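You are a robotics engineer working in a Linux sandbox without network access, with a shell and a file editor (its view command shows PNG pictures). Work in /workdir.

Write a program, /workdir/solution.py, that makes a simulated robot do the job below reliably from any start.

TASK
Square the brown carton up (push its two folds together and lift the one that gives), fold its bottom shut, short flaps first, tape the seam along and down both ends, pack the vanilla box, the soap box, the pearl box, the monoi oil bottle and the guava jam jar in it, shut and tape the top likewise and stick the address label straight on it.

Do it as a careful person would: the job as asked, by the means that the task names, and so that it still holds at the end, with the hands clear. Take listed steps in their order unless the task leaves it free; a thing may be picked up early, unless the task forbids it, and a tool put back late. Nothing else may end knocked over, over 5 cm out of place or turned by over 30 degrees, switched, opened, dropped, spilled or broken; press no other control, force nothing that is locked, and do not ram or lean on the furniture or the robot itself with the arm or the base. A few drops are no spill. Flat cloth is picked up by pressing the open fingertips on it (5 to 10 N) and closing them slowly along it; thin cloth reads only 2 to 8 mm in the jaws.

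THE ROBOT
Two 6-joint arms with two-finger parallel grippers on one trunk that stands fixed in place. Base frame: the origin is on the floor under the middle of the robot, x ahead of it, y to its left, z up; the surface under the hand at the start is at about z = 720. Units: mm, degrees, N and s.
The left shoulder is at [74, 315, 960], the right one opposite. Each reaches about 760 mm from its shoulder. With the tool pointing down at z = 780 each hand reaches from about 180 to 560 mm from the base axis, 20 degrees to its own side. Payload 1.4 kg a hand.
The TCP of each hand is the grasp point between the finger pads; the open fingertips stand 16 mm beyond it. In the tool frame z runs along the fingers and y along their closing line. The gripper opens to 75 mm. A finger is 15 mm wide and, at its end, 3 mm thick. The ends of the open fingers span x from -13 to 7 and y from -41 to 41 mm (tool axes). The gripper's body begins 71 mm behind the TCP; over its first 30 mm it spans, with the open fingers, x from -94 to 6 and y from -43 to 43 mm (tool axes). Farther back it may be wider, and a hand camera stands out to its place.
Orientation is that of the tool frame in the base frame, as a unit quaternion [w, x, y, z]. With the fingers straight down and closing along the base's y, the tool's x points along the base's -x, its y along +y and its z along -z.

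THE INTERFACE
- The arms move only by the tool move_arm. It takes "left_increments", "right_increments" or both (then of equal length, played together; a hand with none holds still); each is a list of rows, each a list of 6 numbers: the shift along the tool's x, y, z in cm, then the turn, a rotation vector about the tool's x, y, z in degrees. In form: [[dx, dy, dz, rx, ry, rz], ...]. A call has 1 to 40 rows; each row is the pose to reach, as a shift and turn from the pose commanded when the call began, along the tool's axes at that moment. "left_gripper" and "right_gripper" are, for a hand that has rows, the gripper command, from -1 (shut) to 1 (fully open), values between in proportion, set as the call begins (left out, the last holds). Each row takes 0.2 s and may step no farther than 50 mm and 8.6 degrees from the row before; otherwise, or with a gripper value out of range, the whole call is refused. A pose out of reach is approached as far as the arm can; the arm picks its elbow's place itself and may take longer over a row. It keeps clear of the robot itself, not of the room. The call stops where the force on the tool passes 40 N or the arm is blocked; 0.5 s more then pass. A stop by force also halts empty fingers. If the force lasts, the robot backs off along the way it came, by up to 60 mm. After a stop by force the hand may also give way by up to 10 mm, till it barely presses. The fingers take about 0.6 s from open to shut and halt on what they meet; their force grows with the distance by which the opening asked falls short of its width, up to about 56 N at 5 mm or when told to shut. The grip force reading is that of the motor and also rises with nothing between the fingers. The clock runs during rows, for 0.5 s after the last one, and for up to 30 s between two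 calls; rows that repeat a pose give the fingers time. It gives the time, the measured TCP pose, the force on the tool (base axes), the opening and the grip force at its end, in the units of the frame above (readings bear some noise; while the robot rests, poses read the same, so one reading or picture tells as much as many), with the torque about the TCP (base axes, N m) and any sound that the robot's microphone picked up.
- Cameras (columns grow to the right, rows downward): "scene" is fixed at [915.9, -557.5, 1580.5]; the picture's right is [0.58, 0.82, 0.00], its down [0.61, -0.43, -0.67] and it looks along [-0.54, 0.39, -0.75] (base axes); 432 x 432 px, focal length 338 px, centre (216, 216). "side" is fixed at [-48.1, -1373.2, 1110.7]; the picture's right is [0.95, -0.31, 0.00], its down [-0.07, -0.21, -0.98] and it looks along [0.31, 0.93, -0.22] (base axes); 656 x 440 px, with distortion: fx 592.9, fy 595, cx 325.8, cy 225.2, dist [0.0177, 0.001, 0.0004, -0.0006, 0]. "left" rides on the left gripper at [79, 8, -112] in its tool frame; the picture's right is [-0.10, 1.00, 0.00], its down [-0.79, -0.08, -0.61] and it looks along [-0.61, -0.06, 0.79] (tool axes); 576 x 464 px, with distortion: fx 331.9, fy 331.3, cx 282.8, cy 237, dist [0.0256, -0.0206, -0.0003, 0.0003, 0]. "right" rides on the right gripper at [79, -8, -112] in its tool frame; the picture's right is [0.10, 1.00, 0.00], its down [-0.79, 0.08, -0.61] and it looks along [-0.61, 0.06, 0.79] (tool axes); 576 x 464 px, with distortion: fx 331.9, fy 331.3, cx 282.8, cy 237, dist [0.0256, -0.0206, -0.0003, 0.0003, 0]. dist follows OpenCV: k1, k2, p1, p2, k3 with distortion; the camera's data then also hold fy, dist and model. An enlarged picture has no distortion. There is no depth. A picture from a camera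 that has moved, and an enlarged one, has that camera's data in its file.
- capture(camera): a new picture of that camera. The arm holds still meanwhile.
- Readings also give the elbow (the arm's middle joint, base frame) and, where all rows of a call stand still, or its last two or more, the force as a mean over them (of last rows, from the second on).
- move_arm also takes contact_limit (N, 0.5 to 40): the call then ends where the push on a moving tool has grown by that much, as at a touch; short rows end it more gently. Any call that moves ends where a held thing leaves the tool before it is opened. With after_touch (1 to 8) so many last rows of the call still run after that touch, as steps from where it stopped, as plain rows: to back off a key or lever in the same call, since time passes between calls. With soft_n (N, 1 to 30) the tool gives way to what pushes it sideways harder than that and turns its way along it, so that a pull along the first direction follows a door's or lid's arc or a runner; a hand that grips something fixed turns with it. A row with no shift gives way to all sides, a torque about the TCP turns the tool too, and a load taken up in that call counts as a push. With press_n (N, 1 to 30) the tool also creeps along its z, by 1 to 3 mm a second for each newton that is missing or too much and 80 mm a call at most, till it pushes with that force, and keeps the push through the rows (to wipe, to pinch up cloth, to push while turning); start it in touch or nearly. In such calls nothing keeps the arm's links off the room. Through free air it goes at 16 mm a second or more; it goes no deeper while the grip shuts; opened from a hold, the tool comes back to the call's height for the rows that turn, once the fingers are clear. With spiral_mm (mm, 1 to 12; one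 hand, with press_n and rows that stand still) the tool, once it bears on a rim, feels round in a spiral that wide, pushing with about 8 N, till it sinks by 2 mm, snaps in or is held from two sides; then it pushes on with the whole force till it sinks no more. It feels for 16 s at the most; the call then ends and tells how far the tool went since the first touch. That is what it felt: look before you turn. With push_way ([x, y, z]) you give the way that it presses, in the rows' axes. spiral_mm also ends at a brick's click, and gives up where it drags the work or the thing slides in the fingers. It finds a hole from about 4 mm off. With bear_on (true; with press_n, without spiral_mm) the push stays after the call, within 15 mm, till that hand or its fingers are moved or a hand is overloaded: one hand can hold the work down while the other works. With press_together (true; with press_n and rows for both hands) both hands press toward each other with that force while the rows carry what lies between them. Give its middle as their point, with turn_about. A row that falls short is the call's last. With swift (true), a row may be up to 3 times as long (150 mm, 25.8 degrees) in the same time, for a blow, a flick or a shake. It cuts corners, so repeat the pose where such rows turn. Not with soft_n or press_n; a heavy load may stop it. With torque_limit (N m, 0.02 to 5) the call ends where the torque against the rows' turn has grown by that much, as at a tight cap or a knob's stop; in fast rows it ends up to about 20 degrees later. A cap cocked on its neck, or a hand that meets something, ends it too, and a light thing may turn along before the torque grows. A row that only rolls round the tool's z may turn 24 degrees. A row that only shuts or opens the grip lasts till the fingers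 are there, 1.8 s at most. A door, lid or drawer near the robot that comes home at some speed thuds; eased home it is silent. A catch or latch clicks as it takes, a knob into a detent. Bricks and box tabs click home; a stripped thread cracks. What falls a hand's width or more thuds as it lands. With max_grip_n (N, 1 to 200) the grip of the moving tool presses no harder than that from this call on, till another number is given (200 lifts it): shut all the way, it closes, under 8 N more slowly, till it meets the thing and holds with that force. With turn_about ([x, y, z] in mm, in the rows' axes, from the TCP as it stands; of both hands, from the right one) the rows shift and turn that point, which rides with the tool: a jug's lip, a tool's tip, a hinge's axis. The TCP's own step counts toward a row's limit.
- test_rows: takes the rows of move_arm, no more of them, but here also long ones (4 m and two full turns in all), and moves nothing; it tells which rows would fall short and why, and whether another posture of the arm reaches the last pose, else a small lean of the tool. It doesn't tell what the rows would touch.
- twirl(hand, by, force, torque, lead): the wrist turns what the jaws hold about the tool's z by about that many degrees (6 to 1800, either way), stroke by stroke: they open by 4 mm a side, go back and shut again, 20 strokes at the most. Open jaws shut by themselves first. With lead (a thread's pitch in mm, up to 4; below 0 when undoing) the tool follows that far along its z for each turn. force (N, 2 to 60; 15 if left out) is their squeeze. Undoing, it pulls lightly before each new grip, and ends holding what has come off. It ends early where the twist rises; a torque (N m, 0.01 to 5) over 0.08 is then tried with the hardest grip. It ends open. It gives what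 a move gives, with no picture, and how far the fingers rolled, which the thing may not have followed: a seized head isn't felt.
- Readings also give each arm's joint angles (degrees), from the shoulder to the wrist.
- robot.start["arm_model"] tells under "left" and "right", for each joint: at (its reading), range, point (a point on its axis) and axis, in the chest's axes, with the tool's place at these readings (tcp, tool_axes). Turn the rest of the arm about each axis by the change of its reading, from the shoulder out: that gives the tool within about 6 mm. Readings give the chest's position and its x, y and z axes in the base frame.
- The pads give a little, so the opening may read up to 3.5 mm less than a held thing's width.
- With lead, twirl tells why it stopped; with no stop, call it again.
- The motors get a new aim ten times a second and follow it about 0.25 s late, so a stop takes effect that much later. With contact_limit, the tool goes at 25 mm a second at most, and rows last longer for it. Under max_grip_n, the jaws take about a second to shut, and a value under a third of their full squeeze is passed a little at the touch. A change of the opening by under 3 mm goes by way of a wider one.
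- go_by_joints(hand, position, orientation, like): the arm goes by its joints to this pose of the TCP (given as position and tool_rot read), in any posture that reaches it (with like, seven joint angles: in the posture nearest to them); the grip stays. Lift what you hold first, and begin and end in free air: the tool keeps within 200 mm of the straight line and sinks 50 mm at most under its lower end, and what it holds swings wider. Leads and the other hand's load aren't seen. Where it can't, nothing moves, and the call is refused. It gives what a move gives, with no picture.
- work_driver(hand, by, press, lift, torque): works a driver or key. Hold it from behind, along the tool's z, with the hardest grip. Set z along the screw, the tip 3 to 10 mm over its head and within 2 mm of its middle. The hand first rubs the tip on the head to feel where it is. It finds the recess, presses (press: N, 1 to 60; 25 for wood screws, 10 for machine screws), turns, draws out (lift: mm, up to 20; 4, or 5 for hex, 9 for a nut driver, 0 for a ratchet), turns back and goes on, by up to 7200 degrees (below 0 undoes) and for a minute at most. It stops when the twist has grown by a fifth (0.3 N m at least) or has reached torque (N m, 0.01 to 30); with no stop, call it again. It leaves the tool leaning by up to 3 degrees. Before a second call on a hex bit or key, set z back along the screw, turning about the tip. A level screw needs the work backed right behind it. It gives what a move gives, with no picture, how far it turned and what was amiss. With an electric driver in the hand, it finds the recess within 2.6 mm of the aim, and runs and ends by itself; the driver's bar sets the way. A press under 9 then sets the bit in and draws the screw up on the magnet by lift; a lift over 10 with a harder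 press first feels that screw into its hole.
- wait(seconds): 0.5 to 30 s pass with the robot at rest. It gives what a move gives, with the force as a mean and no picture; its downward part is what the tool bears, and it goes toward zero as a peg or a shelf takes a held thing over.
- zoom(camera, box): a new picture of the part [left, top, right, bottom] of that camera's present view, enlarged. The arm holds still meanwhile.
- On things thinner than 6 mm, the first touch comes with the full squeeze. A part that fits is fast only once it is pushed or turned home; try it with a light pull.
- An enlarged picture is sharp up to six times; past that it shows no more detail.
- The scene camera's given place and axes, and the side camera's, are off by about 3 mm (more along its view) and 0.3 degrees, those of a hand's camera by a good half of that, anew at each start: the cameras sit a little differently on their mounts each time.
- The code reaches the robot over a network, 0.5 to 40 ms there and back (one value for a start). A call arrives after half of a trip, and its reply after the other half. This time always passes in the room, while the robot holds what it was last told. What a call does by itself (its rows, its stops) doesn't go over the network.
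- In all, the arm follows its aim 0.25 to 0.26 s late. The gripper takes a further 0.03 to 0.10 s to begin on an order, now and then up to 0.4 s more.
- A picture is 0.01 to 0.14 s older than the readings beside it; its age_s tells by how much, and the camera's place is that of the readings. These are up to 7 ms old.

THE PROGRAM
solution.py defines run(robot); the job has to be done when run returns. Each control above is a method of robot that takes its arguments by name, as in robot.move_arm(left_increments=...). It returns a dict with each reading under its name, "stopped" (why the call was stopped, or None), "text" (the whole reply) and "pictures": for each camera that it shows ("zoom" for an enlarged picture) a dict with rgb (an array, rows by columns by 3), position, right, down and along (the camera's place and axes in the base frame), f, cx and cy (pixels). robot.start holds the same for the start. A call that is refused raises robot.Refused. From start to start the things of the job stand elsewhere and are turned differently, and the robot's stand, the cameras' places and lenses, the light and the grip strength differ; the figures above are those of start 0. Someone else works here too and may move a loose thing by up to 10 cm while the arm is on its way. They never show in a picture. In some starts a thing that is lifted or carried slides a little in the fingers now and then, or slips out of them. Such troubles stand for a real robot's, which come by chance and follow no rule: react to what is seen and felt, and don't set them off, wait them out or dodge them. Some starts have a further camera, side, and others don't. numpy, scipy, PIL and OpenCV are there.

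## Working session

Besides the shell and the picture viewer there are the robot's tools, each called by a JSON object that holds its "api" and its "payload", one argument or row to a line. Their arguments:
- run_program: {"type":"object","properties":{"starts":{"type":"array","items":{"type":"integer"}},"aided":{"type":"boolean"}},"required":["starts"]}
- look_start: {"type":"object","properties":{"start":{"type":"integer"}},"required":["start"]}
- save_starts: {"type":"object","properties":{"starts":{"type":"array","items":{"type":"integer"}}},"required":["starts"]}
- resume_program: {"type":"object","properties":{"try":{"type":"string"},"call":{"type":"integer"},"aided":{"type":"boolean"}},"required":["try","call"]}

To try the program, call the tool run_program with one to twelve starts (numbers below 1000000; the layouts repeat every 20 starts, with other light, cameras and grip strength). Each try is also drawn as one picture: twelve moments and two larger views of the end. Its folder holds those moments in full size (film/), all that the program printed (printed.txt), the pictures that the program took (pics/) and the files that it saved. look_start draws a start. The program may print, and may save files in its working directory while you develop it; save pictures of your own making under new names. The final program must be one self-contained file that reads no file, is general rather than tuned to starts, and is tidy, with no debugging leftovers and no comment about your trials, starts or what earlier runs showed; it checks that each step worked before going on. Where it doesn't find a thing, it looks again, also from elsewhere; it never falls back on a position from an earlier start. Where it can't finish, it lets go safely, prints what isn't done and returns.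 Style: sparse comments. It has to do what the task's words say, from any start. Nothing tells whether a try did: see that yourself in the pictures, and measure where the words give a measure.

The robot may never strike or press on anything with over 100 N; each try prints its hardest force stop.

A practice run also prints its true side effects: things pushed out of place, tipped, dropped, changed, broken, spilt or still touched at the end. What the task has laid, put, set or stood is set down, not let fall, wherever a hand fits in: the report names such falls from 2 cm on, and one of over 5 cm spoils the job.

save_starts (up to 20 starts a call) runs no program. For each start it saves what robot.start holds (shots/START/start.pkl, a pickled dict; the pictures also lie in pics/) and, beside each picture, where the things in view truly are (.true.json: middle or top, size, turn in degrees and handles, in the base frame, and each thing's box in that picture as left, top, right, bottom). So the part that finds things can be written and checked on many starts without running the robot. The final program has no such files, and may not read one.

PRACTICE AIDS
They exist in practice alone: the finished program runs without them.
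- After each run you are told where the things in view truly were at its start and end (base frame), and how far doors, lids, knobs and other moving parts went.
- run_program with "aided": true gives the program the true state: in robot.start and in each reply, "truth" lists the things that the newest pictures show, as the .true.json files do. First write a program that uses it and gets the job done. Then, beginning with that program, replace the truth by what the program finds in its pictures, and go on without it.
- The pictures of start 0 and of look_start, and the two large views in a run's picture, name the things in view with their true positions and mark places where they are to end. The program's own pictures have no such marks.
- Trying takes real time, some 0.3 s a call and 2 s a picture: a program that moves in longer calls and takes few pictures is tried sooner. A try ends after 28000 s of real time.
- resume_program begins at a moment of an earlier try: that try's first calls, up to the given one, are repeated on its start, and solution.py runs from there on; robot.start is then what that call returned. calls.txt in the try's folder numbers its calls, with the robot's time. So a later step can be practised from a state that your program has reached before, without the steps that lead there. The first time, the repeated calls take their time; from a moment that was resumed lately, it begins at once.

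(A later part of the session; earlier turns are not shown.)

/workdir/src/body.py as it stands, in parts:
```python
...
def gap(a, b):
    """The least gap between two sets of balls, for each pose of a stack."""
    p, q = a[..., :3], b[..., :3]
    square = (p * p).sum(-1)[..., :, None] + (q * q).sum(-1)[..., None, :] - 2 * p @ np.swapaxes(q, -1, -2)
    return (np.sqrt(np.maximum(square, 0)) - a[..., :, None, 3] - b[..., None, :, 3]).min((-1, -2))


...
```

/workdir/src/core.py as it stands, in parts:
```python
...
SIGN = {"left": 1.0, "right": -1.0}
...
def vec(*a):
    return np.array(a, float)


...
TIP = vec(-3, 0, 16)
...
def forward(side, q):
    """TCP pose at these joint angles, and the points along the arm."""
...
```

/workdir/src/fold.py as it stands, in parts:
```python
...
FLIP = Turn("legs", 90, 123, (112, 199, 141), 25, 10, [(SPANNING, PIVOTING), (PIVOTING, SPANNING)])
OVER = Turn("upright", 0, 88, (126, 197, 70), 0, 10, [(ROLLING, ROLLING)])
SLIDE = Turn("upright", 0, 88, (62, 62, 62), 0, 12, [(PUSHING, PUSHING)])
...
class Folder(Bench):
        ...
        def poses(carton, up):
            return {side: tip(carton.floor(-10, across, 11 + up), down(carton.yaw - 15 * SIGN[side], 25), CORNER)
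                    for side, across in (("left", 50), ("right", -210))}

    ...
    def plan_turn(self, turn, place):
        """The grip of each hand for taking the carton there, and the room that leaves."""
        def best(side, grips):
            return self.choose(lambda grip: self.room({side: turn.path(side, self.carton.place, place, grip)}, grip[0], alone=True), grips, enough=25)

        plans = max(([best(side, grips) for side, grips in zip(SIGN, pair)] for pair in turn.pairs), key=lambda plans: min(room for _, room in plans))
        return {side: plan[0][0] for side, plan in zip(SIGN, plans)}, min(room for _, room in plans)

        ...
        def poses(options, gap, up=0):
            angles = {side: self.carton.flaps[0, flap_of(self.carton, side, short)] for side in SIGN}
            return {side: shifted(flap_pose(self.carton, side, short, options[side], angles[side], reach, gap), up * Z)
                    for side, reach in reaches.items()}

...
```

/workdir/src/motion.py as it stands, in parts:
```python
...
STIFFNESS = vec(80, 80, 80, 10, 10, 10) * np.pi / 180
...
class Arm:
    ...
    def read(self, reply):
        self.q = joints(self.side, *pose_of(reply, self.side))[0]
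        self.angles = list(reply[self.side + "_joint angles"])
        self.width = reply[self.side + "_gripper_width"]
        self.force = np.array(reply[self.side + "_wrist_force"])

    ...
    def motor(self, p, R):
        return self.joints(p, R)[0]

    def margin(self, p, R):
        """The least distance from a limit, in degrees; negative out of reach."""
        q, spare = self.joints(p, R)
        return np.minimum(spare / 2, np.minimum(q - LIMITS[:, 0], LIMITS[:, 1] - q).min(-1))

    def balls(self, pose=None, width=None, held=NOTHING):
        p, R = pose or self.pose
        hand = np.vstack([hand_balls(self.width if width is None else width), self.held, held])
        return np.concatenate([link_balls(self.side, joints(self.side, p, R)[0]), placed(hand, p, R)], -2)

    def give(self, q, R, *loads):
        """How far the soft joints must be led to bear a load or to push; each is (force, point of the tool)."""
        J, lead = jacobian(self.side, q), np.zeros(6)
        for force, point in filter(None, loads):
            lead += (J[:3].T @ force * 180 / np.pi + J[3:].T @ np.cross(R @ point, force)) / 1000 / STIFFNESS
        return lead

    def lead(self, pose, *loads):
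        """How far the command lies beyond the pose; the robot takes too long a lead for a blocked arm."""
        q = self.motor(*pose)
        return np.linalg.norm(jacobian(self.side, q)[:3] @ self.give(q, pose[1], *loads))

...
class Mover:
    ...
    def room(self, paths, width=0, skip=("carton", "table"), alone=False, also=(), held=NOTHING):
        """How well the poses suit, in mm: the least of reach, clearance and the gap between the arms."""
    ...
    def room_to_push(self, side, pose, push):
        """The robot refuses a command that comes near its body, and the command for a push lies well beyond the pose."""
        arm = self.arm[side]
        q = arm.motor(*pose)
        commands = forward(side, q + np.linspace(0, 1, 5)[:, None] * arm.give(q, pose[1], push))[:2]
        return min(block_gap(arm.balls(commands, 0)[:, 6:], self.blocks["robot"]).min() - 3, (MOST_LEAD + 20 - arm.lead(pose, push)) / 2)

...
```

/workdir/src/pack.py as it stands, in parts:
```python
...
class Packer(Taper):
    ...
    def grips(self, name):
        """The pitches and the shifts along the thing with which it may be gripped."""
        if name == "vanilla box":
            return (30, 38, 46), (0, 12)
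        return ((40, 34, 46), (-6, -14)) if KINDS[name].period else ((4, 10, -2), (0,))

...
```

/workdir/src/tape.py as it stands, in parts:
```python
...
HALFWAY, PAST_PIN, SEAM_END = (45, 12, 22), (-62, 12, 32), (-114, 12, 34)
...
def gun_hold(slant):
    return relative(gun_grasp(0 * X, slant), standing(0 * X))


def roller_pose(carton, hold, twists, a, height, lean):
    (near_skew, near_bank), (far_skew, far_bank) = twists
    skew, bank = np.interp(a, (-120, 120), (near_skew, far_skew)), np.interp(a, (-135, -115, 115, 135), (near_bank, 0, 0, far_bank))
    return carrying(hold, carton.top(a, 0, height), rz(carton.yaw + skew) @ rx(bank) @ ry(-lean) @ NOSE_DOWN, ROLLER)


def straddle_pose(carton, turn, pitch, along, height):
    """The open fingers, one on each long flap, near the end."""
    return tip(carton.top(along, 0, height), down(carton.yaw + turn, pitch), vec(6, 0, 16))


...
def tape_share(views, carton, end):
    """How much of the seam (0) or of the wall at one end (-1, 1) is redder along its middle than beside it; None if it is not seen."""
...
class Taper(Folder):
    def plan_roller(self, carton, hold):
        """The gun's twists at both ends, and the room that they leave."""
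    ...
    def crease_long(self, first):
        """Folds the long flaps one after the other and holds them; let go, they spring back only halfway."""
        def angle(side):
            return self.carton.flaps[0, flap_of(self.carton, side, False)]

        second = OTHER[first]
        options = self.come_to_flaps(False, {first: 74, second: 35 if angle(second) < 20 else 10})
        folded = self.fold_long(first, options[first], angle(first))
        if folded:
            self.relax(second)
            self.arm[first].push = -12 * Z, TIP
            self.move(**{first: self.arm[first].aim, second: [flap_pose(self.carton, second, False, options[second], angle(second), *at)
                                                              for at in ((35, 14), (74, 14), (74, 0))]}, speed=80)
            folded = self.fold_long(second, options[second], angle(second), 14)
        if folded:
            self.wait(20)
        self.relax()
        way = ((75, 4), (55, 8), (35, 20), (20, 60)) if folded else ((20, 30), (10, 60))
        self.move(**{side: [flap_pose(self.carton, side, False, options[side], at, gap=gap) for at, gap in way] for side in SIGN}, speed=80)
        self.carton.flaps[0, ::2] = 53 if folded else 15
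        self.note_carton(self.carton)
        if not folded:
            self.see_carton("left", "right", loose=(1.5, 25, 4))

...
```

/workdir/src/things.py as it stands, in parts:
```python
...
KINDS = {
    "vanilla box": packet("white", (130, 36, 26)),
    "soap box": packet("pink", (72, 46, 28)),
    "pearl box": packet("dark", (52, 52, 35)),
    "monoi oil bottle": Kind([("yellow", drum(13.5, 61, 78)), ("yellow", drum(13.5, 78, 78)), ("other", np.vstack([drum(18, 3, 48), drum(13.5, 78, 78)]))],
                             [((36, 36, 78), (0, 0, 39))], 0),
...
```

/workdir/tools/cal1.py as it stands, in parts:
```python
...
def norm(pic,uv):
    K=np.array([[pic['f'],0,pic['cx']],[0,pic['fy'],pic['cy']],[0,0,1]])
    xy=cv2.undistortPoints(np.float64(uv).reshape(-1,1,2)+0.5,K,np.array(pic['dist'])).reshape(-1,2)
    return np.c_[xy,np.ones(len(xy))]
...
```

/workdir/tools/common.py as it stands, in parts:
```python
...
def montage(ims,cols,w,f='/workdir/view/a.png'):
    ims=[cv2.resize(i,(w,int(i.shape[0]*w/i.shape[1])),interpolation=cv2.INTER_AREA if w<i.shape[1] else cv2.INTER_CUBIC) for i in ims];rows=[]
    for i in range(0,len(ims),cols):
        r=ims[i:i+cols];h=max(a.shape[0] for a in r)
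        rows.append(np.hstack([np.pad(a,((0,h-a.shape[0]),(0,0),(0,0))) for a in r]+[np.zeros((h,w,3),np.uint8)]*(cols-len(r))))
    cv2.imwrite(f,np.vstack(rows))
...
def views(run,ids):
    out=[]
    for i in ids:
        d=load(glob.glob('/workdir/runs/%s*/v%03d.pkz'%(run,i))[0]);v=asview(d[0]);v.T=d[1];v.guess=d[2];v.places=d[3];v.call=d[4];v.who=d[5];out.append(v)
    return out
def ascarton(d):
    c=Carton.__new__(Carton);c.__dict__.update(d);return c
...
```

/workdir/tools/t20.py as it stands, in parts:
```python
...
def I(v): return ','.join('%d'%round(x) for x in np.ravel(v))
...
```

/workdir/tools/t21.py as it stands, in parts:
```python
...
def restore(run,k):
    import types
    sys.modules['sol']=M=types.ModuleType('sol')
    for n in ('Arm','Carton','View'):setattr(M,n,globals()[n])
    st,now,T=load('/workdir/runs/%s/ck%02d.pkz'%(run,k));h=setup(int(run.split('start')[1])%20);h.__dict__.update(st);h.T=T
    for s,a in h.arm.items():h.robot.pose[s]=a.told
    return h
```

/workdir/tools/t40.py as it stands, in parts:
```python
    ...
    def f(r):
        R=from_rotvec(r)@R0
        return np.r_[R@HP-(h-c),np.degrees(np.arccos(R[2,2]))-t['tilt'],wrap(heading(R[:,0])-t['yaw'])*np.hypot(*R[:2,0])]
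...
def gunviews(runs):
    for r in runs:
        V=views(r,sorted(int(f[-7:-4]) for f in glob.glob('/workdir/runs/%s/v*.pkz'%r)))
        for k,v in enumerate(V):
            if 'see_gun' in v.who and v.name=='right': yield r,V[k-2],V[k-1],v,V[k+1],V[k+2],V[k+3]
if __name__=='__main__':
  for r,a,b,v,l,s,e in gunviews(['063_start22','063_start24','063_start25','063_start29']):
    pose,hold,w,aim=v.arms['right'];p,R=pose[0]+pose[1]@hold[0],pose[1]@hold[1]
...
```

View /workdir/view/a.png

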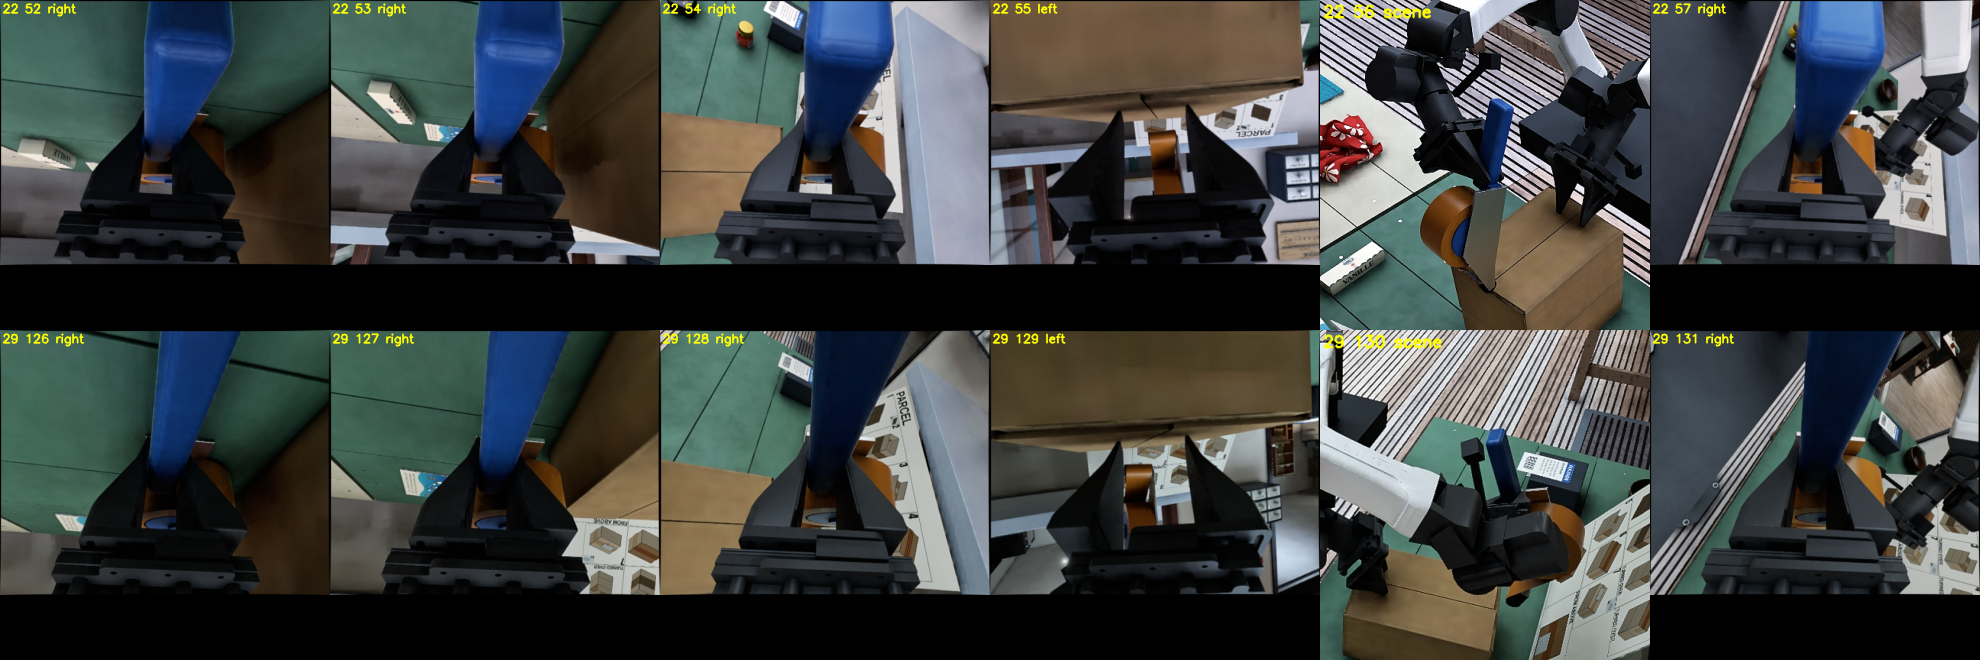

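```bash
cd /workdir && cat > /tmp/a.py <<'E'
exec(open('tools/t40.py').read().split("if __name__")[0])
ims=[]
for r in ['063_start22','063_start25','063_start29']:
    V=views(r,sorted(int(f[-7:-4]) for f in glob.glob('/workdir/runs/%s/v*.pkz'%r)))
    for v in V:
        if 'taped' in v.who and 'see_carton' not in v.who or (r[-2:]=='25' and 'taped' in v.who and v.id<60):
            c=ascarton(v.guess);sh=[tape_share([v],c,e) for e in (-1,0,1)]
            im=v.rgb[:,:,::-1].copy();cv2.putText(im,'%s %d %s'%(r[-2:],v.id,' '.join('-' if s is None else '%.1f'%s for s in sh)),(4,32),0,1.1,(0,255,255),2);ims.append(im)
print(len(ims))
montage(ims,5,400)
E
OMP_NUM_THREADS=1 python3 /tmp/a.py; grep -n SAW runs/063_start2[259]/log.txt | grep -v 'lying' | cut -c14-110 | awk 'NR%1==0' | grep -E '(8[0-9]|9[0-9]|6[0-9]|7[0-9]),[0-9]+,(6|7|8|9)[0-9],' 
```

```text
9
t22/log.txt:225:  SAW v58 91/89 legs [419.3 -89.    5.3] w92 85,87,87,89 0,0,3,0 off 5 
t22/log.txt:232:  SAW v63 83 legs [417.8 -91.1   3.6] w91 87,86,92,91 0,-1,1,2 off 3 
t22/log.txt:249:  SAW v64 87 upright [362.5  -0.1 -17.9] w89 5,0,-2,4 90,90,90,90 off 16 
t22/log.txt:268:  SAW v70 82 upright [362.5  -1.6 -19.4] w87 1,-1,2,5 90,90,90,90 off 3 
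t22/log.txt:282:  SAW v72 88 upright [ 367.2   -0.  -200.1] w87 -3,4,4,-2 90,90,90,90 off 5 
t22/log.txt:289:  SAW v74 93 upright [ 386.1   54.5 -115.4] w88 2,2,0,-3 90,90,90,90 off 5 
t22/log.txt:294:  SAW v76 91 upright [ 386.    54.3 -115.5] w88 2,3,0,-5 90,90,90,90 off 0 
t22/log.txt:301:  SAW v78 80 upright [407.6  98.1 -30.4] w88 6,-1,-3,3 90,90,90,90 off 2 
t22/log.txt:317:  SAW v83 85 upright [408.1  99.  -30.4] w88 1,-1,-2,3 90,90,90,90 off 1 
t22/log.txt:346:  SAW v92 84 upright [408.3  98.2 -30.9] w87 1,-1,-2,2 90,90,90,90 off 1 
t22/log.txt:365:  SAW v97 90 upright [409.7  99.7 -31.3] w87 3,-1,0,2 90,90,90,90 off 2 
t22/log.txt:385:  SAW v102 90 upright [409.8 100.  -31.2] w87 3,-1,0,2 90,90,90,90 off 0 
t22/log.txt:401:  SAW v105 70/89 upright [410.5  99.8 -31.8] w87 2,-1,0,2 90,90,90,90 off 1 
t22/log.txt:410:  SAW v107 86 upright [410.2   2.6 -87.6] w87 0,3,-1,-3 90,90,90,90 off 7 
t22/log.txt:417:  SAW v110 88 upright [412.5   2.9 -88. ] w87 3,4,2,-5 90,90,90,90 off 2 
t22/log.txt:432:  SAW v113 81/82 upright [412.5   5.3 -87.9] w88 2,88,0,91 90,90,90,90 off 2 
t22/log.txt:440:  SAW v115 89 upright [411.4   3.8 -87.5] w88 3,86,-1,94 90,90,90,90 off 2 
t22/log.txt:449:  SAW v117 88 upright [442.7 -79.8   7.5] w88 3,87,1,91 90,90,90,90 off 5 
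t22/log.txt:456:  SAW v120 82 upright [444.  -78.7   7.6] w88 2,86,-1,89 90,90,90,90 off 2 
t22/log.txt:481:  SAW v122 72/77/69 upright [440.8 -69.6   7.4] w88 53,89,55,90 90,90,90,90 off 3
t22/log.txt:544:  SAW v130 93/93 upright [441.2 -69.5   8. ] w88 85,85,86,102 90,90,90,90 off 5 
t22/log.txt:564:  SAW v135 71/74 upright [439.7 -70.2   7.5] w89 85,85,86,102 90,90,90,90 off 2 a
t25/log.txt:222:  SAW v56 86/74 legs [ 426.6 -105.4    3.2] w92 90,27,68,-10 0,0,0,0 off 4 
t25/log.txt:226:  SAW v58 65/64/91 legs [ 426.8 -106.     4. ] w92 86,85,87,97 3,0,0,0 off 2 
t25/log.txt:289:  SAW v67 15/96/92 legs [ 296.7 -118.3   12.4] w91 97,90,67,90 1,1,0,0 off 122 
t25/log.txt:294:  SAW v69 91/93 legs [ 296.3 -119.6   13.2] w91 85,88,86,90 1,1,0,0 off 2 
t25/log.txt:354:  SAW v78 91/87 legs [ 301.1 -109.3   19.5] w91 97,90,67,90 1,-1,0,0 off 17 
t29/log.txt:225:  SAW v59 86/87 legs [403.  -60.5   5.4] w91 86,95,89,90 1,0,0,3 off 8 
t29/log.txt:232:  SAW v64 83 legs [400.5 -60.3   5.3] w92 84,94,90,90 3,0,0,0 off 2 
t29/log.txt:249:  SAW v65 87 upright [395.6  45.1 -16.6] w89 -3,-2,4,2 90,90,90,90 off 13 
t29/log.txt:268:  SAW v71 87 upright [394.5  45.  -16.4] w89 -2,-2,2,3 90,90,90,90 off 1 
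t29/log.txt:281:  SAW v73 91 upright [ 391.8   45.  -196.5] w89 1,2,-2,-2 90,90,90,90 off 3 
t29/log.txt:290:  SAW v75 89 upright [ 402.7   75.1 -114.3] w88 0,-2,-2,2 90,90,90,90 off 6 
t29/log.txt:295:  SAW v77 85 upright [ 403.    74.9 -114.4] w88 0,-2,-2,2 90,90,90,90 off 0 
t29/log.txt:304:  SAW v79 90 upright [400.6  99.8 -30.9] w89 0,-1,2,2 90,90,90,90 off 2 
t29/log.txt:318:  SAW v84 82 upright [400.5 100.1 -31. ] w89 0,-1,-2,1 90,90,90,90 off 0 
t29/log.txt:340:  SAW v89 89 upright [400.8  99.9 -31. ] w89 0,-1,-1,1 90,90,90,90 off 0 
t29/log.txt:364:  SAW v94 85 upright [400.7 100.5 -30.9] w89 0,-1,0,1 90,90,90,90 off 1 
t29/log.txt:387:  SAW v99 82 upright [400.4 101.  -30.8] w89 -1,-2,-1,2 90,90,90,90 off 1 
t29/log.txt:403:  SAW v102 86 upright [400.6 100.5 -30.9] w89 0,-1,2,2 90,90,90,90 off 1 
t29/log.txt:412:  SAW v104 91 upright [406.9   9.9 -87.1] w89 -2,-5,3,3 90,90,90,90 off 15 
t29/log.txt:419:  SAW v107 76 upright [406.5   6.5 -87.4] w88 -3,0,-1,1 90,90,90,90 off 3 
t29/log.txt:434:  SAW v110 87/87 upright [406.8   7.4 -87.3] w88 -3,86,-1,90 90,90,90,90 off 1 
t29/log.txt:449:  SAW v117 60/61/61 upright [407.2   7.3 -86.9] w89 -1,86,-6,89 90,90,90,90 off 1
t29/log.txt:458:  SAW v119 83 upright [444.9 -76.1   9. ] w89 -3,85,-1,89 90,90,90,90 off 6 
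t29/log.txt:465:  SAW v122 84 upright [446.  -75.3   7.5] w88 1,83,1,89 90,90,90,90 off 3 
t29/log.txt:490:  SAW v124 87/86 upright [445.3 -75.8   7.7] w88 55,88,52,85 90,90,90,90 off 7 
t29/log.txt:548:  SAW v132 82/75 upright [445.4 -76.1   7.6] w88 87,90,88,90 90,90,90,90 off 4 
t29/log.txt:554:  SAW v136 88/85 upright [443.8 -74.4   8.7] w89 71,110,87,90 90,90,90,90 off 2 
t29/log.txt:611:  SAW v144 83/72 upright [445.4 -76.1   7.6] w88 88,6,74,18 90,90,90,90 off 6 
t29/log.txt:616:  SAW v146 62/61/70 upright [444.9 -75.8   7.8] w88 88,8,86,85 90,90,90,90 off 1 
t29/log.txt:671:  SAW v154 85/73 upright [445.6 -76.    7.6] w88 88,6,74,20 90,90,90,90 off 6 
```

View /workdir/view/a.png

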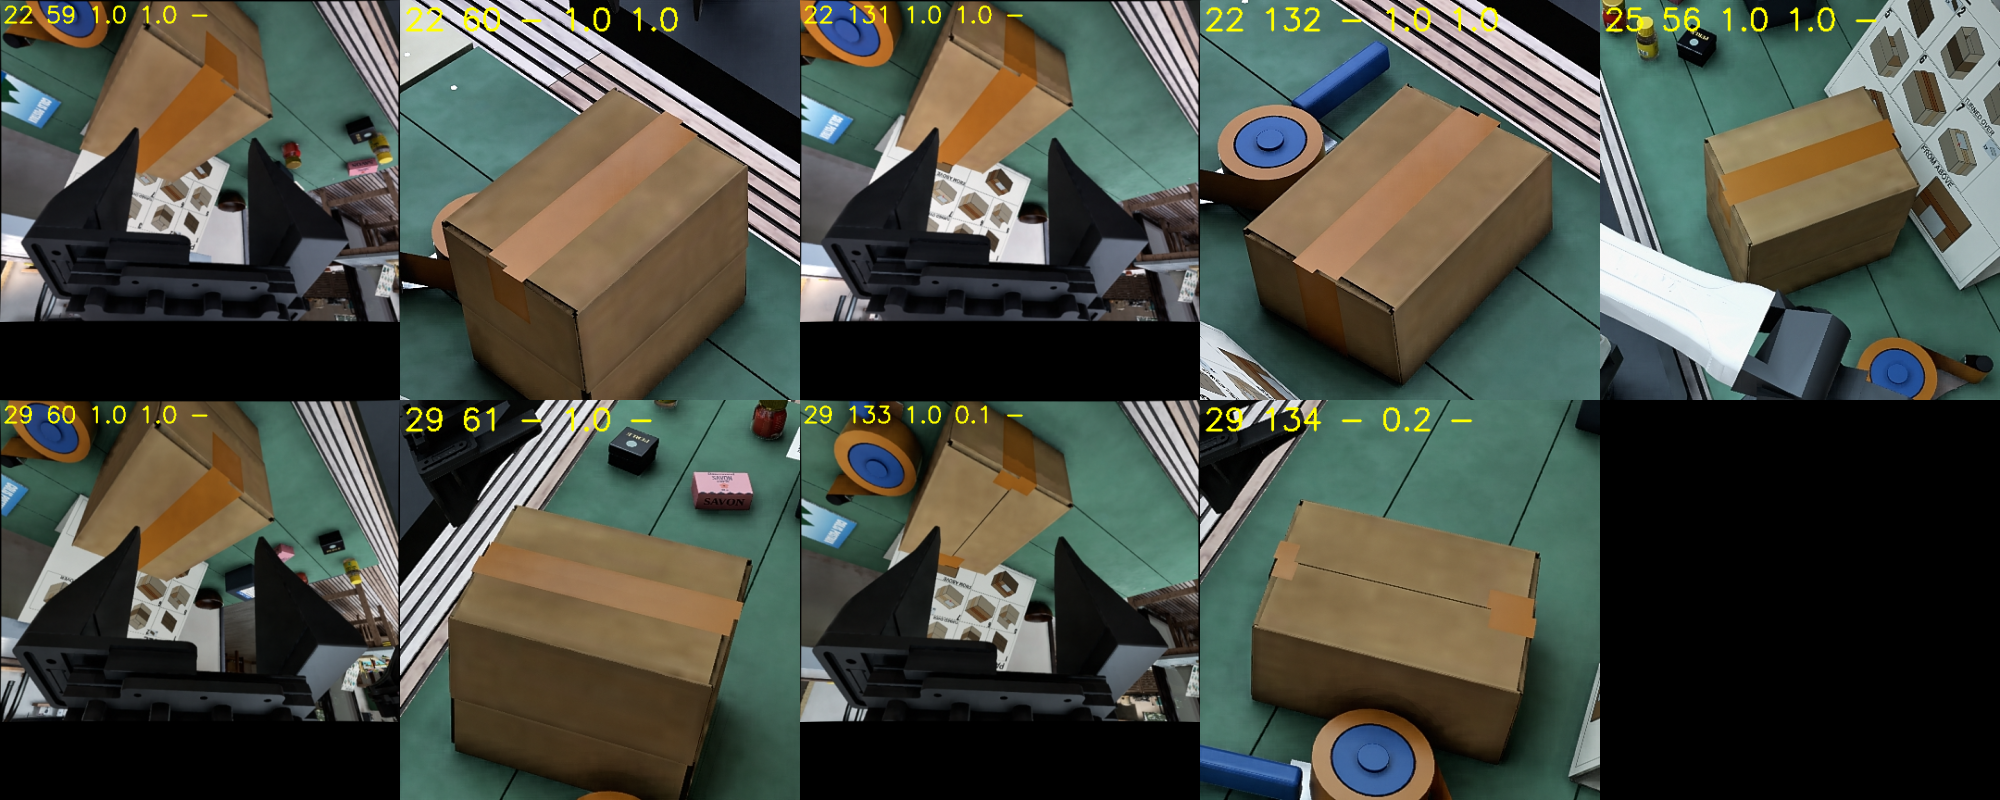

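```bash
cd /workdir && cat tools/t21.py; cat tools/fake.py | head -60; grep -n -A3 '^31[01] \|^31[01]:' runs/063_start24/calls.txt | cut -c1-300 | head; ls runs/063_start24 | head -8; ls runs/063_start24/film | head -30
```

```text
import sys;sys.argv=sys.argv[:1];__name__='x';exec(open('tools/t20.py').read())
g=setup(0)
def show(side,path):
    for p in path:
        q,sp=g.arm[side].joints(*p);print(side[0],I(p[0]),'q',I(q),'spare %.0f'%sp,'m %.0f'%g.arm[side].margin(*p))
def part(i,nh=0):
    for n,k in(('upper',6),('fore',7),('wrist',4),('motor',2),('palm',len(PALM)-1),('cam',1),('finger',2*len(FINGER))):
        if i<k:return n+str(i)
        i-=k
    return 'held'
def why(s,paths,width=0,skip=("carton","table"),alone=False,also=(),held=NOTHING):
    out=[]
    for side,path in paths.items():
        P=stack(path);m=s.arm[side].margin(*P);k=m.argmin();q,sp=s.arm[side].joints(*path[k]);out.append((2.5*m[k],'reach %s#%d q%s sp%d'%(side[0],k,I(q),sp)))
        B=s.arm[side].balls(P,each(width,side),held if side==list(paths)[-1] else NOTHING)
        named=[(n,b) for n,bs in s.blocks.items() if n not in skip for b in bs]+[('also%d'%i,b) for i,b in enumerate(also)]
        for n,b in named:
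            d=block_gap(B[:,6:,None,:],[b]);k,i=np.unravel_index(d.argmin(),d.shape);out.append((d.min(),'%s %s#%d %s'%(n,side[0],k,part(i+6))))
        d=B[:,6:19+len(PALM),2]-B[:,6:19+len(PALM),3]-TABLE;out.append((d.min(),'table'))
    return ' | '.join('%d %s'%o for o in sorted(out)[:3])
def restore(run,k):
    import types
    sys.modules['sol']=M=types.ModuleType('sol')
    for n in ('Arm','Carton','View'):setattr(M,n,globals()[n])
    st,now,T=load('/workdir/runs/%s/ck%02d.pkz'%(run,k));h=setup(int(run.split('start')[1])%20);h.__dict__.update(st);h.T=T
    for s,a in h.arm.items():h.robot.pose[s]=a.told
    return h
"""Kinematic stand-in for the robot; the pictures are blank."""
class Fake:
    class Refused(Exception): pass
    def __init__(s,n):
        s.start=start(n);s.pose={k:pose_of(s.start,k) for k in SIGN};s.w={k:75 for k in SIGN};s.t=0;s.n=0;s.trace=[];s.hold={k:0 for k in SIGN}
    def reply(s):
        r=dict(text='',stopped=None,clock=s.t);s.n+=1
        for k,(p,R) in s.pose.items():
            x,y,z,w=Rotation.from_matrix(R).as_quat();r.update({k+'_joint angles':[0]*7,k+'_position':p,k+'_tool_rot':[w,x,y,z],k+'_gripper_width':max(s.w[k],s.hold[k]),k+'_wrist_force':[0,0,0]})
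        return r
    def wait(s,seconds): s.t+=seconds;return s.reply()
    def move_arm(s,**a):
        for k in SIGN:
            if k+'_increments' in a:
                rows=np.array(a[k+'_increments']);p,R=s.pose[k];s.pose[k]=p+R@rows[-1,:3]*10,R@from_rotvec(rows[-1,3:])
                assert len(rows)<=40
                if k+'_gripper' in a: s.w[k]=(a[k+'_gripper']+1)*37.5
        s.t+=.2*len(rows)+.5;return s.reply()
    def capture(s,camera): s.t+=0;return dict(pictures={camera:s.start['pictures'][camera]})
    def zoom(s,camera,box): return dict(pictures={'zoom':s.start['pictures'][camera]})
310:310 555.6 s move_arm
311:311 558.1 s move_arm
312-312 560.3 s move_arm
313-313 562.1 s move_arm
314-314 563.8 s move_arm
calls.txt
ck01.pkz
ck02.pkz
ck03.pkz
ck04.pkz
ck05.pkz
ck06.pkz
film
00_0s.png
01_26s.png
02_60s.png
03_88s.png
04_113s.png
05_175s.png
06_210s.png
07_271s.png
08_340s.png
09_427s.png
10_525s.png
11_635s.png
```

```bash
cd /workdir && cat tools/t20.py; cat > /tmp/a.py <<'E'
exec(open('tools/t21.py').read())
h=restore('063_start24',6);place=vec(439,-40,0);grips=h.plan_turn(OVER,place)[0];print(grips)
for side in SIGN:
    path=OVER.path(side,h.carton.place,place,grips[side]);a=h.arm[side]
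    for k,p in enumerate(path[:8]):
        q=a.motor(*p);f=(-SIGN[side]*10*Y+.7*Z,TIP);gv=a.give(q,p[1],f);print(side[0],k,I(p[0]),'q',I(q),'give',I(gv),'lead %.0f'%a.lead(p,f),'m %.0f'%a.margin(*p), 'push room %.0f'%h.room_to_push(side,p,f),'clear %.0f'%h.room({side:[p]},0,alone=True))
E
OMP_NUM_THREADS=1 python3 /tmp/a.py; grep -h -A12 '== 6 turn_over' runs/063_start2[29]/log.txt | grep follow | cut -c1-150
```

```text
"""offline feasibility: t20.py layouts [verbose]"""
exec(open('tools/common.py').read());exec(open('tools/fake.py').read())
import traceback
KN=pickle.load(open('tools/known.pkl','rb')) if os.path.exists('tools/known.pkl') else {}
V=len(sys.argv)>2
gapes=lambda *a:True
class G(Packer):
    def take(s,r):
        Packer.take(s,r)
        for a in s.arm.values():a.q=a.motor(*a.aim)+BACKLASH*a.lag
        return r
    def see_carton(s,*a,**k): s.note_carton(s.carton);return 0
    def see_thing(s,*a): return True
    def see_gun(s,*a): return 1
    def taped(s): s.home();return True
    def shoot(s,*a): pass
    def zoom(s,*a): pass
    def grip(s,side,w,f=200):
        s.robot.hold[side]=s.expect if w==0 else 0;s.expect=3
        return Packer.grip(s,side,w,f)
    def pick(s,side,name,plan,opening,width,force): s.expect=width;return Packer.pick(s,side,name,plan,opening,width,force)
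    def drag(s,place,lift): s.out.append('drag'+I(place)+':%d'%s.plan_drag(place)[1]);Packer.drag(s,place,lift)
    def slide_flat(s,*a): s.out.append('slide'+I(a));Packer.slide_flat(s,*a)
    def restage(s,*a): Packer.restage(s,*a);s.out.append('restage '+a[1][:4]+I(s.places[a[1]]));return True
    def choose(s,*a,**k):
        s.depth+=1;r=Packer.choose(s,*a,**k);s.depth-=1
        if s.depth==0 and (V or r[1]<5) and not any(f.name in('short_room','slot_room','tape_room','plan_turn') for f in traceback.extract_stack()):
            t='%s%s:%d'%(traceback.extract_stack()[-2].name.replace('plan_',''),'('+','.join(x[0] if isinstance(x,str) else str(x).replace(' ','') if isinstance(x,tuple) else '%d'%x for x in r[0])+')',r[1])
            if t not in s.out and (V or traceback.extract_stack()[-3].name not in('short_room','slot_room','<lambda>','<genexpr>','make_room')):s.out.append(t)
        return r
    def move(s,left=None,right=None,**k):
        r=Packer.move(s,left,right,**k)
        for n,p in(('left',left),('right',right)):
            if p is not None:
                m=s.arm[n].margin(*stack(p if isinstance(p,list) else [p])).min()
                if m<0:s.out.append('REACH %s %s %d'%([f.name for f in traceback.extract_stack() if f.name not in('go','move')][-1],n[0],m))
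        who=[f.name for f in traceback.extract_stack() if f.name not in('go','move')][-1]
        for n,p in(('left',left),('right',right)):
            if p is not None:
                d=block_gap(s.arm[n].balls(s.arm[n].told)[6:],s.blocks['robot'])
                if d<2:s.out.append('BODY %s %s %d'%(who,n[0],d))
        g=gap(s.left.balls(s.left.told),s.right.balls(s.right.told))
        if g<25:s.out.append('CGAP %s %d'%(who,g))
        g=gap(s.left.balls(s.left.aim),s.right.balls(s.right.aim))
        if g<33:s.out.append('GAP %s %d'%([f.name for f in traceback.extract_stack() if f.name not in('go','move')][-1],g))
        return r
def I(v): return ','.join('%d'%round(x) for x in np.ravel(v))
def setup(n):
    g=G(Fake(n));g.depth=0;g.expect=3;g.out=[];T=truth(n);v=g.masked(g.scene)
    g.edge=table_edge(v);g.note_carton(Carton(flat(T)))
    k=KN.get(n,{})
    g.blocks['poster']=k.get('poster') or poster_blocks(poster_foot([v],vec(g.edge+390,g.carton.floor(0,-60,0)[1],0)))
    for name in KINDS:
        p=k.get(name,trueplace(T,name))
        if p is None:
            p,q=find([v],name,vec(g.edge+210,g.carton.floor(0,-60,0)[1]+(370 if name not in('tape gun','vanilla box') else -400),0),(220,260,180));g.out.append('?'+name[:4]+I(p)+' %.2f'%q)
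        g.note(name,p)
    g.gun_rest=g.places["tape gun"];g.home();return g
if __name__=='__main__':
  for n in eval(sys.argv[1]):
    g=setup(n);t0=time.time();print('#',n,'edge %d'%g.edge,I(g.carton.place),*g.out)
    for st in STEPS[1:]:
        g.out=[];t=time.time()
        try: getattr(g,st)()
        except Trouble as e: print('  ',st,'TROUBLE',e,*g.out);break
        if V or g.out or time.time()-t>20: print('  ',st,I(g.carton.place),'cpu%d'%(time.time()-t),*g.out)
    print('   t%d calls %d cpu %d'%(g.robot.t,g.robot.n,time.time()-t0),flush=True)
{'left': (0, 55, (55, 0), (-79, 71)), 'right': (0, 55, (55, 0), (-55, 95))}
l 0 377,12,879 q 48,13,154,-64,86,-48 give 2,0,-2,-5,-8,1 lead 55 m 21 push room 33 clear 52
l 1 380,-7,849 q 50,24,151,-72,89,-47 give 2,-1,-2,-5,-8,1 lead 57 m 16 push room 32 clear 39
l 2 382,-22,849 q 52,25,148,-71,90,-47 give 2,-1,-2,-5,-8,1 lead 58 m 17 push room 31 clear 44
l 3 382,-22,899 q 52,12,146,-56,90,-47 give 2,0,-2,-5,-8,1 lead 56 m 29 push room 32 clear 71
l 4 390,-8,921 q 43,4,139,-35,78,-19 give 2,0,-2,-5,-7,1 lead 53 m 36 push room 33 clear 89
l 5 398,5,922 q 34,6,133,-24,66,7 give 2,0,-1,-5,-6,1 lead 46 m 42 push room 37 clear 106
l 6 407,19,924 q 26,11,125,-14,55,31 give 2,0,-1,-4,-5,2 lead 39 m 50 push room 41 clear 124
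l 7 416,32,926 q 20,17,119,-4,47,54 give 3,0,-1,-3,-4,1 lead 33 m 45 push room 43 clear 113
r 0 413,-260,879 q -17,15,131,21,20,-98 give 3,0,1,3,-7,0 lead 36 m 18 push room 42 clear 46
r 1 410,-241,849 q -14,18,138,1,21,-88 give 3,0,1,2,-7,1 lead 37 m 19 push room 42 clear 49
r 2 408,-226,849 q -11,17,141,-8,23,-80 give 3,0,0,1,-7,1 lead 37 m 21 push room 42 clear 52
r 3 408,-226,899 q -11,7,137,6,23,-81 give 3,0,0,1,-7,1 lead 37 m 21 push room 42 clear 52
r 4 412,-212,921 q -8,9,125,19,27,-49 give 3,0,0,1,-7,1 lead 37 m 25 push room 42 clear 63
r 5 415,-197,922 q -6,16,115,27,30,-19 give 3,0,0,1,-7,1 lead 35 m 28 push room 42 clear 70
r 6 420,-182,925 q -4,23,108,33,32,10 give 3,0,0,1,-6,1 lead 33 m 30 push room 44 clear 76
r 7 426,-168,927 q -3,28,104,38,34,39 give 3,0,0,1,-5,1 lead 30 m 32 push room 45 clear 80
m241 t465 turn_carton/follow l e2,0,-1 F-1,2,2 r e0,-2,0 F1,-2,2 
m244 t468 turn_carton/follow l e6,2,8 F-1,3,1 r e1,-4,-1 F-1,-5,3 brow=421,-4,861,-175,90 ftf=2
m245 t469 turn_carton/follow l e5,-1,9 F0,13,1 r e0,-2,0 F1,-11,0 
m246 t471 turn_carton/follow l e16,-3,31 F1,10,-1 r e-12,3,-15 F-1,-10,-4 brow=431,-7,935,178,103
m247 t473 turn_carton/follow l e2,-2,9 F-1,10,-2 r e3,-1,1 F2,-10,-2 brow=406,11,915,-174,83
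m248 t474 turn_carton/follow l e-24,-5,-8 F-5,8,-3 r e17,5,21 F1,-9,1 brow=378,23,899,167,78
m244 t465 turn_carton/follow l e3,1,0 F-1,1,1 r e0,-1,-2 F1,-2,3 
m247 t468 turn_carton/follow l e-2,2,0 F-1,2,2 r e3,-3,3 F0,-2,3 
m248 t469 turn_carton/follow l e-2,0,1 F-3,11,2 r e1,0,3 F0,-12,0 
m249 t471 turn_carton/follow l e-7,0,-4 F-2,8,-3 r e5,2,8 F1,-8,-2 brow=395,27,906,-172,87
m250 t473 turn_carton/follow l e-17,-2,-12 F-2,8,-3 r e9,2,18 F1,-10,0 brow=398,43,917,-177,82
m251 t475 turn_carton/follow l e-2,-4,7 F-3,10,-1 r e0,0,1 F-3,-11,-2 brow=428,53,932,-169,99
```

```bash
cd /workdir && cat > tools/t41.py <<'E'
exec(open('tools/t21.py').read())
from scipy.linalg import eigh,null_space
def buckle(h,poses):
    q=np.r_[h.left.motor(*poses['left']),h.right.motor(*poses['right'])]
    def dist(q):
        a,b=(forward(s,x) for s,x in zip(SIGN,(q[:6],q[6:])));return np.linalg.norm(a[0]+a[1]@TIP-b[0]-b[1]@TIP)/1000
    e=np.eye(12)*.5;r=np.pi/180*.5
    G=np.array([(dist(q+a)-dist(q-a))/2/r for a in e]);H=np.array([[(dist(q+a+b)-dist(q+a-b)-dist(q-a+b)+dist(q-a-b))/4/r/r for a in e] for b in e])
    N=null_space(G[None]);K=np.diag(np.r_[STIFFNESS,STIFFNESS]*180/np.pi)
    return 1/eigh(N.T@H@N,N.T@K@N)[0].max()
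if 1:
  for run,k,turn,place in (('063_start24',6,OVER,(439,-40,0)),('063_start22',6,OVER,(400,0,-10)),('063_start24',2,FLIP,(420,0,0)),('063_start22',2,FLIP,(390,0,0)),('063_start22',12,SLIDE,(430,40,-15))):
    h=restore(run,k);place=vec(*place);grips=h.plan_turn(turn,place)[0];print(run,grips)
    P={s:turn.path(s,h.carton.place,place,grips[s]) for s in SIGN}
    print(' ',[round(buckle(h,{s:P[s][k] for s in SIGN}),1) for k in range(2,12)])
E
OMP_NUM_THREADS=1 python3 tools/t41.py; for s in 22 29; do awk '/== 6 turn_over/{p=1} /== 7/{p=0} p' runs/063_start$s/log.txt | grep 'follow\|SAW' | cut -c1-130 | sed 's/turn_carton.follow//'; done; awk '/== 2 stand/{p=1} /== 3/{p=0} p' runs/063_start24/log.txt | grep 'follow' | cut -c1-130 | sed 's/turn_carton.follow//'
```

```text
063_start24 {'left': (0, 55, (55, 0), (-79, 71)), 'right': (0, 55, (55, 0), (-55, 95))}
  [np.float64(8.6), np.float64(8.4), np.float64(8.5), np.float64(9.4), np.float64(10.9), np.float64(12.4), np.float64(13.0), np.float64(12.9), np.float64(12.3), np.float64(12.1)]
063_start22 {'left': (0, 55, (55, 0), (-55, 95)), 'right': (0, 55, (65, 10), (-67, 83))}
  [np.float64(8.6), np.float64(8.4), np.float64(8.8), np.float64(9.8), np.float64(11.5), np.float64(13.1), np.float64(13.3), np.float64(12.6), np.float64(12.2), np.float64(12.0)]
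063_start24 {'left': (60, 58, (65, -25), (-90, -90)), 'right': (0, 45, (20, 20), (-20, -20))}
  [np.float64(12.3), np.float64(12.5), np.float64(12.6), np.float64(13.2), np.float64(14.1), np.float64(15.4), np.float64(16.9), np.float64(18.4), np.float64(17.4), np.float64(17.0)]
063_start22 {'left': (0, 45, (20, 20), (-20, -20)), 'right': (60, 58, (65, -25), (-90, -90))}
  [np.float64(16.1), np.float64(16.3), np.float64(15.1), np.float64(14.7), np.float64(14.7), np.float64(15.2), np.float64(16.2), np.float64(17.7), np.float64(16.8), np.float64(16.4)]
063_start22 {'left': (0, 50, (20, 20), (0, 0)), 'right': (0, 50, (10, 10), (0, 0))}
  [np.float64(9.9), np.float64(9.9), np.float64(9.9), np.float64(9.9), np.float64(10.0), np.float64(10.2), np.float64(10.5), np.float64(10.8), np.float64(10.8), np.float64(10.8)]
  SAW v63 83 legs [417.8 -91.1   3.6] w91 87,86,92,91 0,-1,1,2 off 3 
m241 t465  l e2,0,-1 F-1,2,2 r e0,-2,0 F1,-2,2 
m244 t468  l e6,2,8 F-1,3,1 r e1,-4,-1 F-1,-5,3 brow=421,-4,861,-175,90 ftf=2
m245 t469  l e5,-1,9 F0,13,1 r e0,-2,0 F1,-11,0 
m246 t471  l e16,-3,31 F1,10,-1 r e-12,3,-15 F-1,-10,-4 brow=431,-7,935,178,103
m247 t473  l e2,-2,9 F-1,10,-2 r e3,-1,1 F2,-10,-2 brow=406,11,915,-174,83
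m248 t474  l e-24,-5,-8 F-5,8,-3 r e17,5,21 F1,-9,1 brow=378,23,899,167,78
m249 t476  l e-9,-3,3 F-1,11,-1 r e15,-4,4 F1,-12,0 brow=407,37,918,-52,96 rbf=90
m250 t478  l e2,-8,23 F-1,9,2 r e-3,-2,-14 F-1,-10,-3 brow=409,43,936,-42,106
m251 t480  l e11,-2,20 F0,10,1 r e-9,-2,-17 F-4,-12,-3 brow=402,65,915,-23,95
m252 t482  l e8,1,8 F2,13,0 r e5,-6,-7 F1,-14,0 brow=379,83,898,-10,84
m253 t484  l e-3,4,0 F0,12,-1 r e12,-5,1 F-1,-12,2 brow=368,85,792,-6,81
m254 t486  l e14,1,10 F3,10,2 r e-7,0,-9 F-2,-11,-2 brow=395,83,786,-22,92
m255 t487  l e2,0,3 F-1,-2,1 r e2,2,0 F-1,2,0 brow=386,83,777,-19,90
m256 t488  l e0,-1,4 F-1,-1,-1 r e-1,2,-2 F2,0,1 
  SAW v64 87 upright [362.5  -0.1 -17.9] w89 5,0,-2,4 90,90,90,90 off 16 
  SAW v64 83 legs [400.5 -60.3   5.3] w92 84,94,90,90 3,0,0,0 off 2 
m244 t465  l e3,1,0 F-1,1,1 r e0,-1,-2 F1,-2,3 
m247 t468  l e-2,2,0 F-1,2,2 r e3,-3,3 F0,-2,3 
m248 t469  l e-2,0,1 F-3,11,2 r e1,0,3 F0,-12,0 
m249 t471  l e-7,0,-4 F-2,8,-3 r e5,2,8 F1,-8,-2 brow=395,27,906,-172,87
m250 t473  l e-17,-2,-12 F-2,8,-3 r e9,2,18 F1,-10,0 brow=398,43,917,-177,82
m251 t475  l e-2,-4,7 F-3,10,-1 r e0,0,1 F-3,-11,-2 brow=428,53,932,-169,99
m252 t476  l e-10,-4,2 F-1,10,0 r e8,-2,8 F0,-10,-1 brow=415,71,908,10,88 lbf=92
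m253 t478  l e-1,-3,11 F0,9,0 r e-3,-2,-3 F-4,-10,0 brow=421,85,909,-17,95
m254 t480  l e2,0,8 F2,11,2 r e0,-4,-1 F-5,-11,-1 brow=413,104,897,-10,89
m255 t482  l e-1,1,-1 F0,10,-2 r e5,-4,3 F-1,-11,0 brow=400,122,889,-9,83 lbf=90
m256 t484  l e-4,4,-5 F0,10,-1 r e8,-3,10 F-1,-11,2 brow=405,123,787,-9,82
m257 t486  l e5,3,5 F3,11,2 r e-2,0,5 F-4,-12,3 brow=420,125,777,-17,90
m258 t487  l e-4,-2,2 F1,1,-1 r e1,-1,1 F0,1,-1 brow=417,124,777,-16,90
m259 t488  l e-3,-3,2 F0,-2,-1 r e-1,-1,1 F2,1,-2 
  SAW v65 87 upright [395.6  45.1 -16.6] w89 -3,-2,4,2 90,90,90,90 off 13 
m87 t162  l e2,1,2 F-1,0,2 r e-1,-1,1 F-2,0,1 
m90 t165  l e1,1,-1 F-1,1,2 r e-1,0,-5 F2,-2,0 rw=91
m91 t166  l e-2,-5,1 F-2,9,1 r e-2,4,-4 F1,-11,0 
m92 t167  l e-6,-3,-10 F2,8,-3 r e-1,7,0 F-1,-8,-2 brow=500,-120,767,-88,5 rw=84
m93 t169  l e-11,-4,-13 F-1,9,-4 r e3,5,2 F4,-11,0 brow=459,-99,801,-86,18
m94 t170  l e-7,-5,-6 F0,8,-2 r e2,4,0 F4,-11,0 brow=425,-81,828,-89,31 rw=88
m95 t171  l e-1,-5,5 F-3,8,-1 r e1,3,-2 F3,-10,-1 brow=396,-61,848,-90,44 rw=91
m96 t172  l e-1,-4,2 F-3,10,-2 r e0,4,0 F4,-11,1 brow=364,-39,867,-89,59 rw=88
m97 t173  l e-2,-4,2 F-1,8,-1 r e2,3,1 F4,-9,0 brow=340,-18,894,-88,74
m98 t174  l e-2,-4,3 F-4,8,-1 r e3,3,1 F4,-9,1 brow=325,3,922,-88,89
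m99 t175  l e-1,-4,2 F0,9,0 r e3,3,4 F1,-10,0 brow=325,2,888,-88,88
m100 t177  l e-2,-4,0 F0,9,0 r e0,3,2 F-1,-9,1 brow=323,3,869,-89,89
m101 t178  l e-2,0,-1 F-2,-1,0 r e0,1,0 F-2,0,-1 brow=325,4,861,-89,90
m102 t179  l e0,-1,3 F-3,0,0 r e1,2,-3 F0,2,-2 
```

```bash
cd /workdir && cat > /tmp/a.py <<'E'
exec(open('tools/t21.py').read())
for run,k in (('063_start24',5),('063_start22',5),('063_start25',5),('063_start22',11),('063_start29',11)):
    h=restore(run,k);c=h.carton;hold=gun_hold(34);tw=h.plan_roller(c,hold)[0];B=KINDS['tape gun'].balls(hold);print(run,I(c.place),tw)
    for along in (-30,-45,-60,-76):
      out=[]
      for turn,pitch in ((0,55),(0,45),(-15,50)):
        L=[straddle_pose(c,turn,pitch,along,z) for z in (0,25,95)]
        def gp(l,row): return gap(h.left.balls(l,60),h.right.balls(roller_pose(c,hold,tw,*row),22,B))
        out.append('%d,%d: edge %d half %d show %d alone %d push %d'%(turn,pitch,gp(L[0],(105,12,28)),min(gp(L[0],HALFWAY),gp(L[1],HALFWAY)),gp(L[2],(140,70,24)),h.room({'left':[L[2]]},60,alone=True),h.room_to_push('left',L[0],(-13*Z,TIP))))
      print('  ',along,' | '.join(out))
E
OMP_NUM_THREADS=1 python3 /tmp/a.py
```

```text
063_start24 418,-133,0 [(5, -7), (-5, 0)]
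   -30 0,55: edge 62 half 21 show 51 alone 24 push 12 | 0,45: edge 44 half 8 show 52 alone -8 push 14 | -15,50: edge 63 half 22 show 73 alone 51 push 5
   -45 0,55: edge 72 half 33 show 46 alone 27 push 13 | 0,45: edge 58 half 17 show 48 alone -3 push 15 | -15,50: edge 73 half 34 show 72 alone 56 push 7
   -60 0,55: edge 84 half 44 show 37 alone 29 push 13 | 0,45: edge 69 half 29 show 42 alone 0 push 16 | -15,50: edge 85 half 45 show 70 alone 60 push 8
   -76 0,55: edge 86 half 56 show 29 alone 31 push 14 | 0,45: edge 81 half 41 show 41 alone 3 push 17 | -15,50: edge 98 half 57 show 67 alone 64 push 10
063_start22 414,-102,5 [(5, 0), (-5, 0)]
   -30 0,55: edge 62 half 21 show 48 alone 31 push 17 | 0,45: edge 46 half 9 show 41 alone 0 push 20 | -15,50: edge 63 half 22 show 71 alone 60 push 12
   -45 0,55: edge 72 half 33 show 42 alone 33 push 18 | 0,45: edge 58 half 17 show 42 alone 4 push 21 | -15,50: edge 73 half 34 show 69 alone 65 push 13
   -60 0,55: edge 84 half 44 show 33 alone 35 push 13 | 0,45: edge 69 half 29 show 39 alone 7 push 22 | -15,50: edge 85 half 45 show 68 alone 68 push 15
   -76 0,55: edge 87 half 56 show 25 alone 36 push 12 | 0,45: edge 81 half 41 show 38 alone 10 push 23 | -15,50: edge 98 half 57 show 64 alone 71 push 16
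063_start25 428,-111,5 [(0, 0), (-5, 7)]
   -30 0,55: edge 61 half 19 show 51 alone 22 push 16 | 0,45: edge 46 half 8 show 54 alone -8 push 18 | -15,50: edge 62 half 20 show 78 alone 52 push 10
   -45 0,55: edge 72 half 31 show 48 alone 25 push 17 | 0,45: edge 58 half 16 show 50 alone -4 push 19 | -15,50: edge 73 half 32 show 75 alone 56 push 11
   -60 0,55: edge 84 half 43 show 38 alone 27 push 14 | 0,45: edge 68 half 27 show 44 alone 0 push 21 | -15,50: edge 84 half 43 show 73 alone 60 push 12
   -76 0,55: edge 84 half 54 show 29 alone 28 push 13 | 0,45: edge 80 half 40 show 42 alone 2 push 22 | -15,50: edge 97 half 55 show 70 alone 63 push 14
063_start22 443,-80,7 [(9, -7), (-5, 0)]
   -30 0,55: edge 62 half 22 show 75 alone 82 push 16 | 0,45: edge 46 half 10 show 63 alone 52 push 18 | -15,50: edge 63 half 23 show 81 alone 114 push 10
   -45 0,55: edge 73 half 34 show 70 alone 85 push 17 | 0,45: edge 58 half 19 show 63 alone 57 push 19 | -15,50: edge 73 half 36 show 89 alone 107 push 12
   -60 0,55: edge 84 half 46 show 62 alone 85 push 11 | 0,45: edge 69 half 30 show 66 alone 61 push 20 | -15,50: edge 85 half 47 show 89 alone 97 push 12
   -76 0,55: edge 97 half 58 show 54 alone 76 push -2 | 0,45: edge 81 half 43 show 61 alone 65 push 5 | -15,50: edge 98 half 59 show 81 alone 88 push -1
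063_start29 445,-76,9 [(9, -7), (-5, 0)]
   -30 0,55: edge 62 half 22 show 72 alone 83 push 16 | 0,45: edge 47 half 10 show 59 alone 53 push 18 | -15,50: edge 63 half 23 show 81 alone 115 push 10
   -45 0,55: edge 73 half 34 show 62 alone 86 push 17 | 0,45: edge 58 half 19 show 60 alone 58 push 19 | -15,50: edge 73 half 36 show 85 alone 108 push 11
   -60 0,55: edge 84 half 46 show 53 alone 87 push 10 | 0,45: edge 69 half 30 show 62 alone 62 push 20 | -15,50: edge 85 half 47 show 81 alone 98 push 12
   -76 0,55: edge 97 half 58 show 46 alone 77 push -3 | 0,45: edge 81 half 43 show 53 alone 65 push 6 | -15,50: edge 98 half 59 show 72 alone 89 push -2
```

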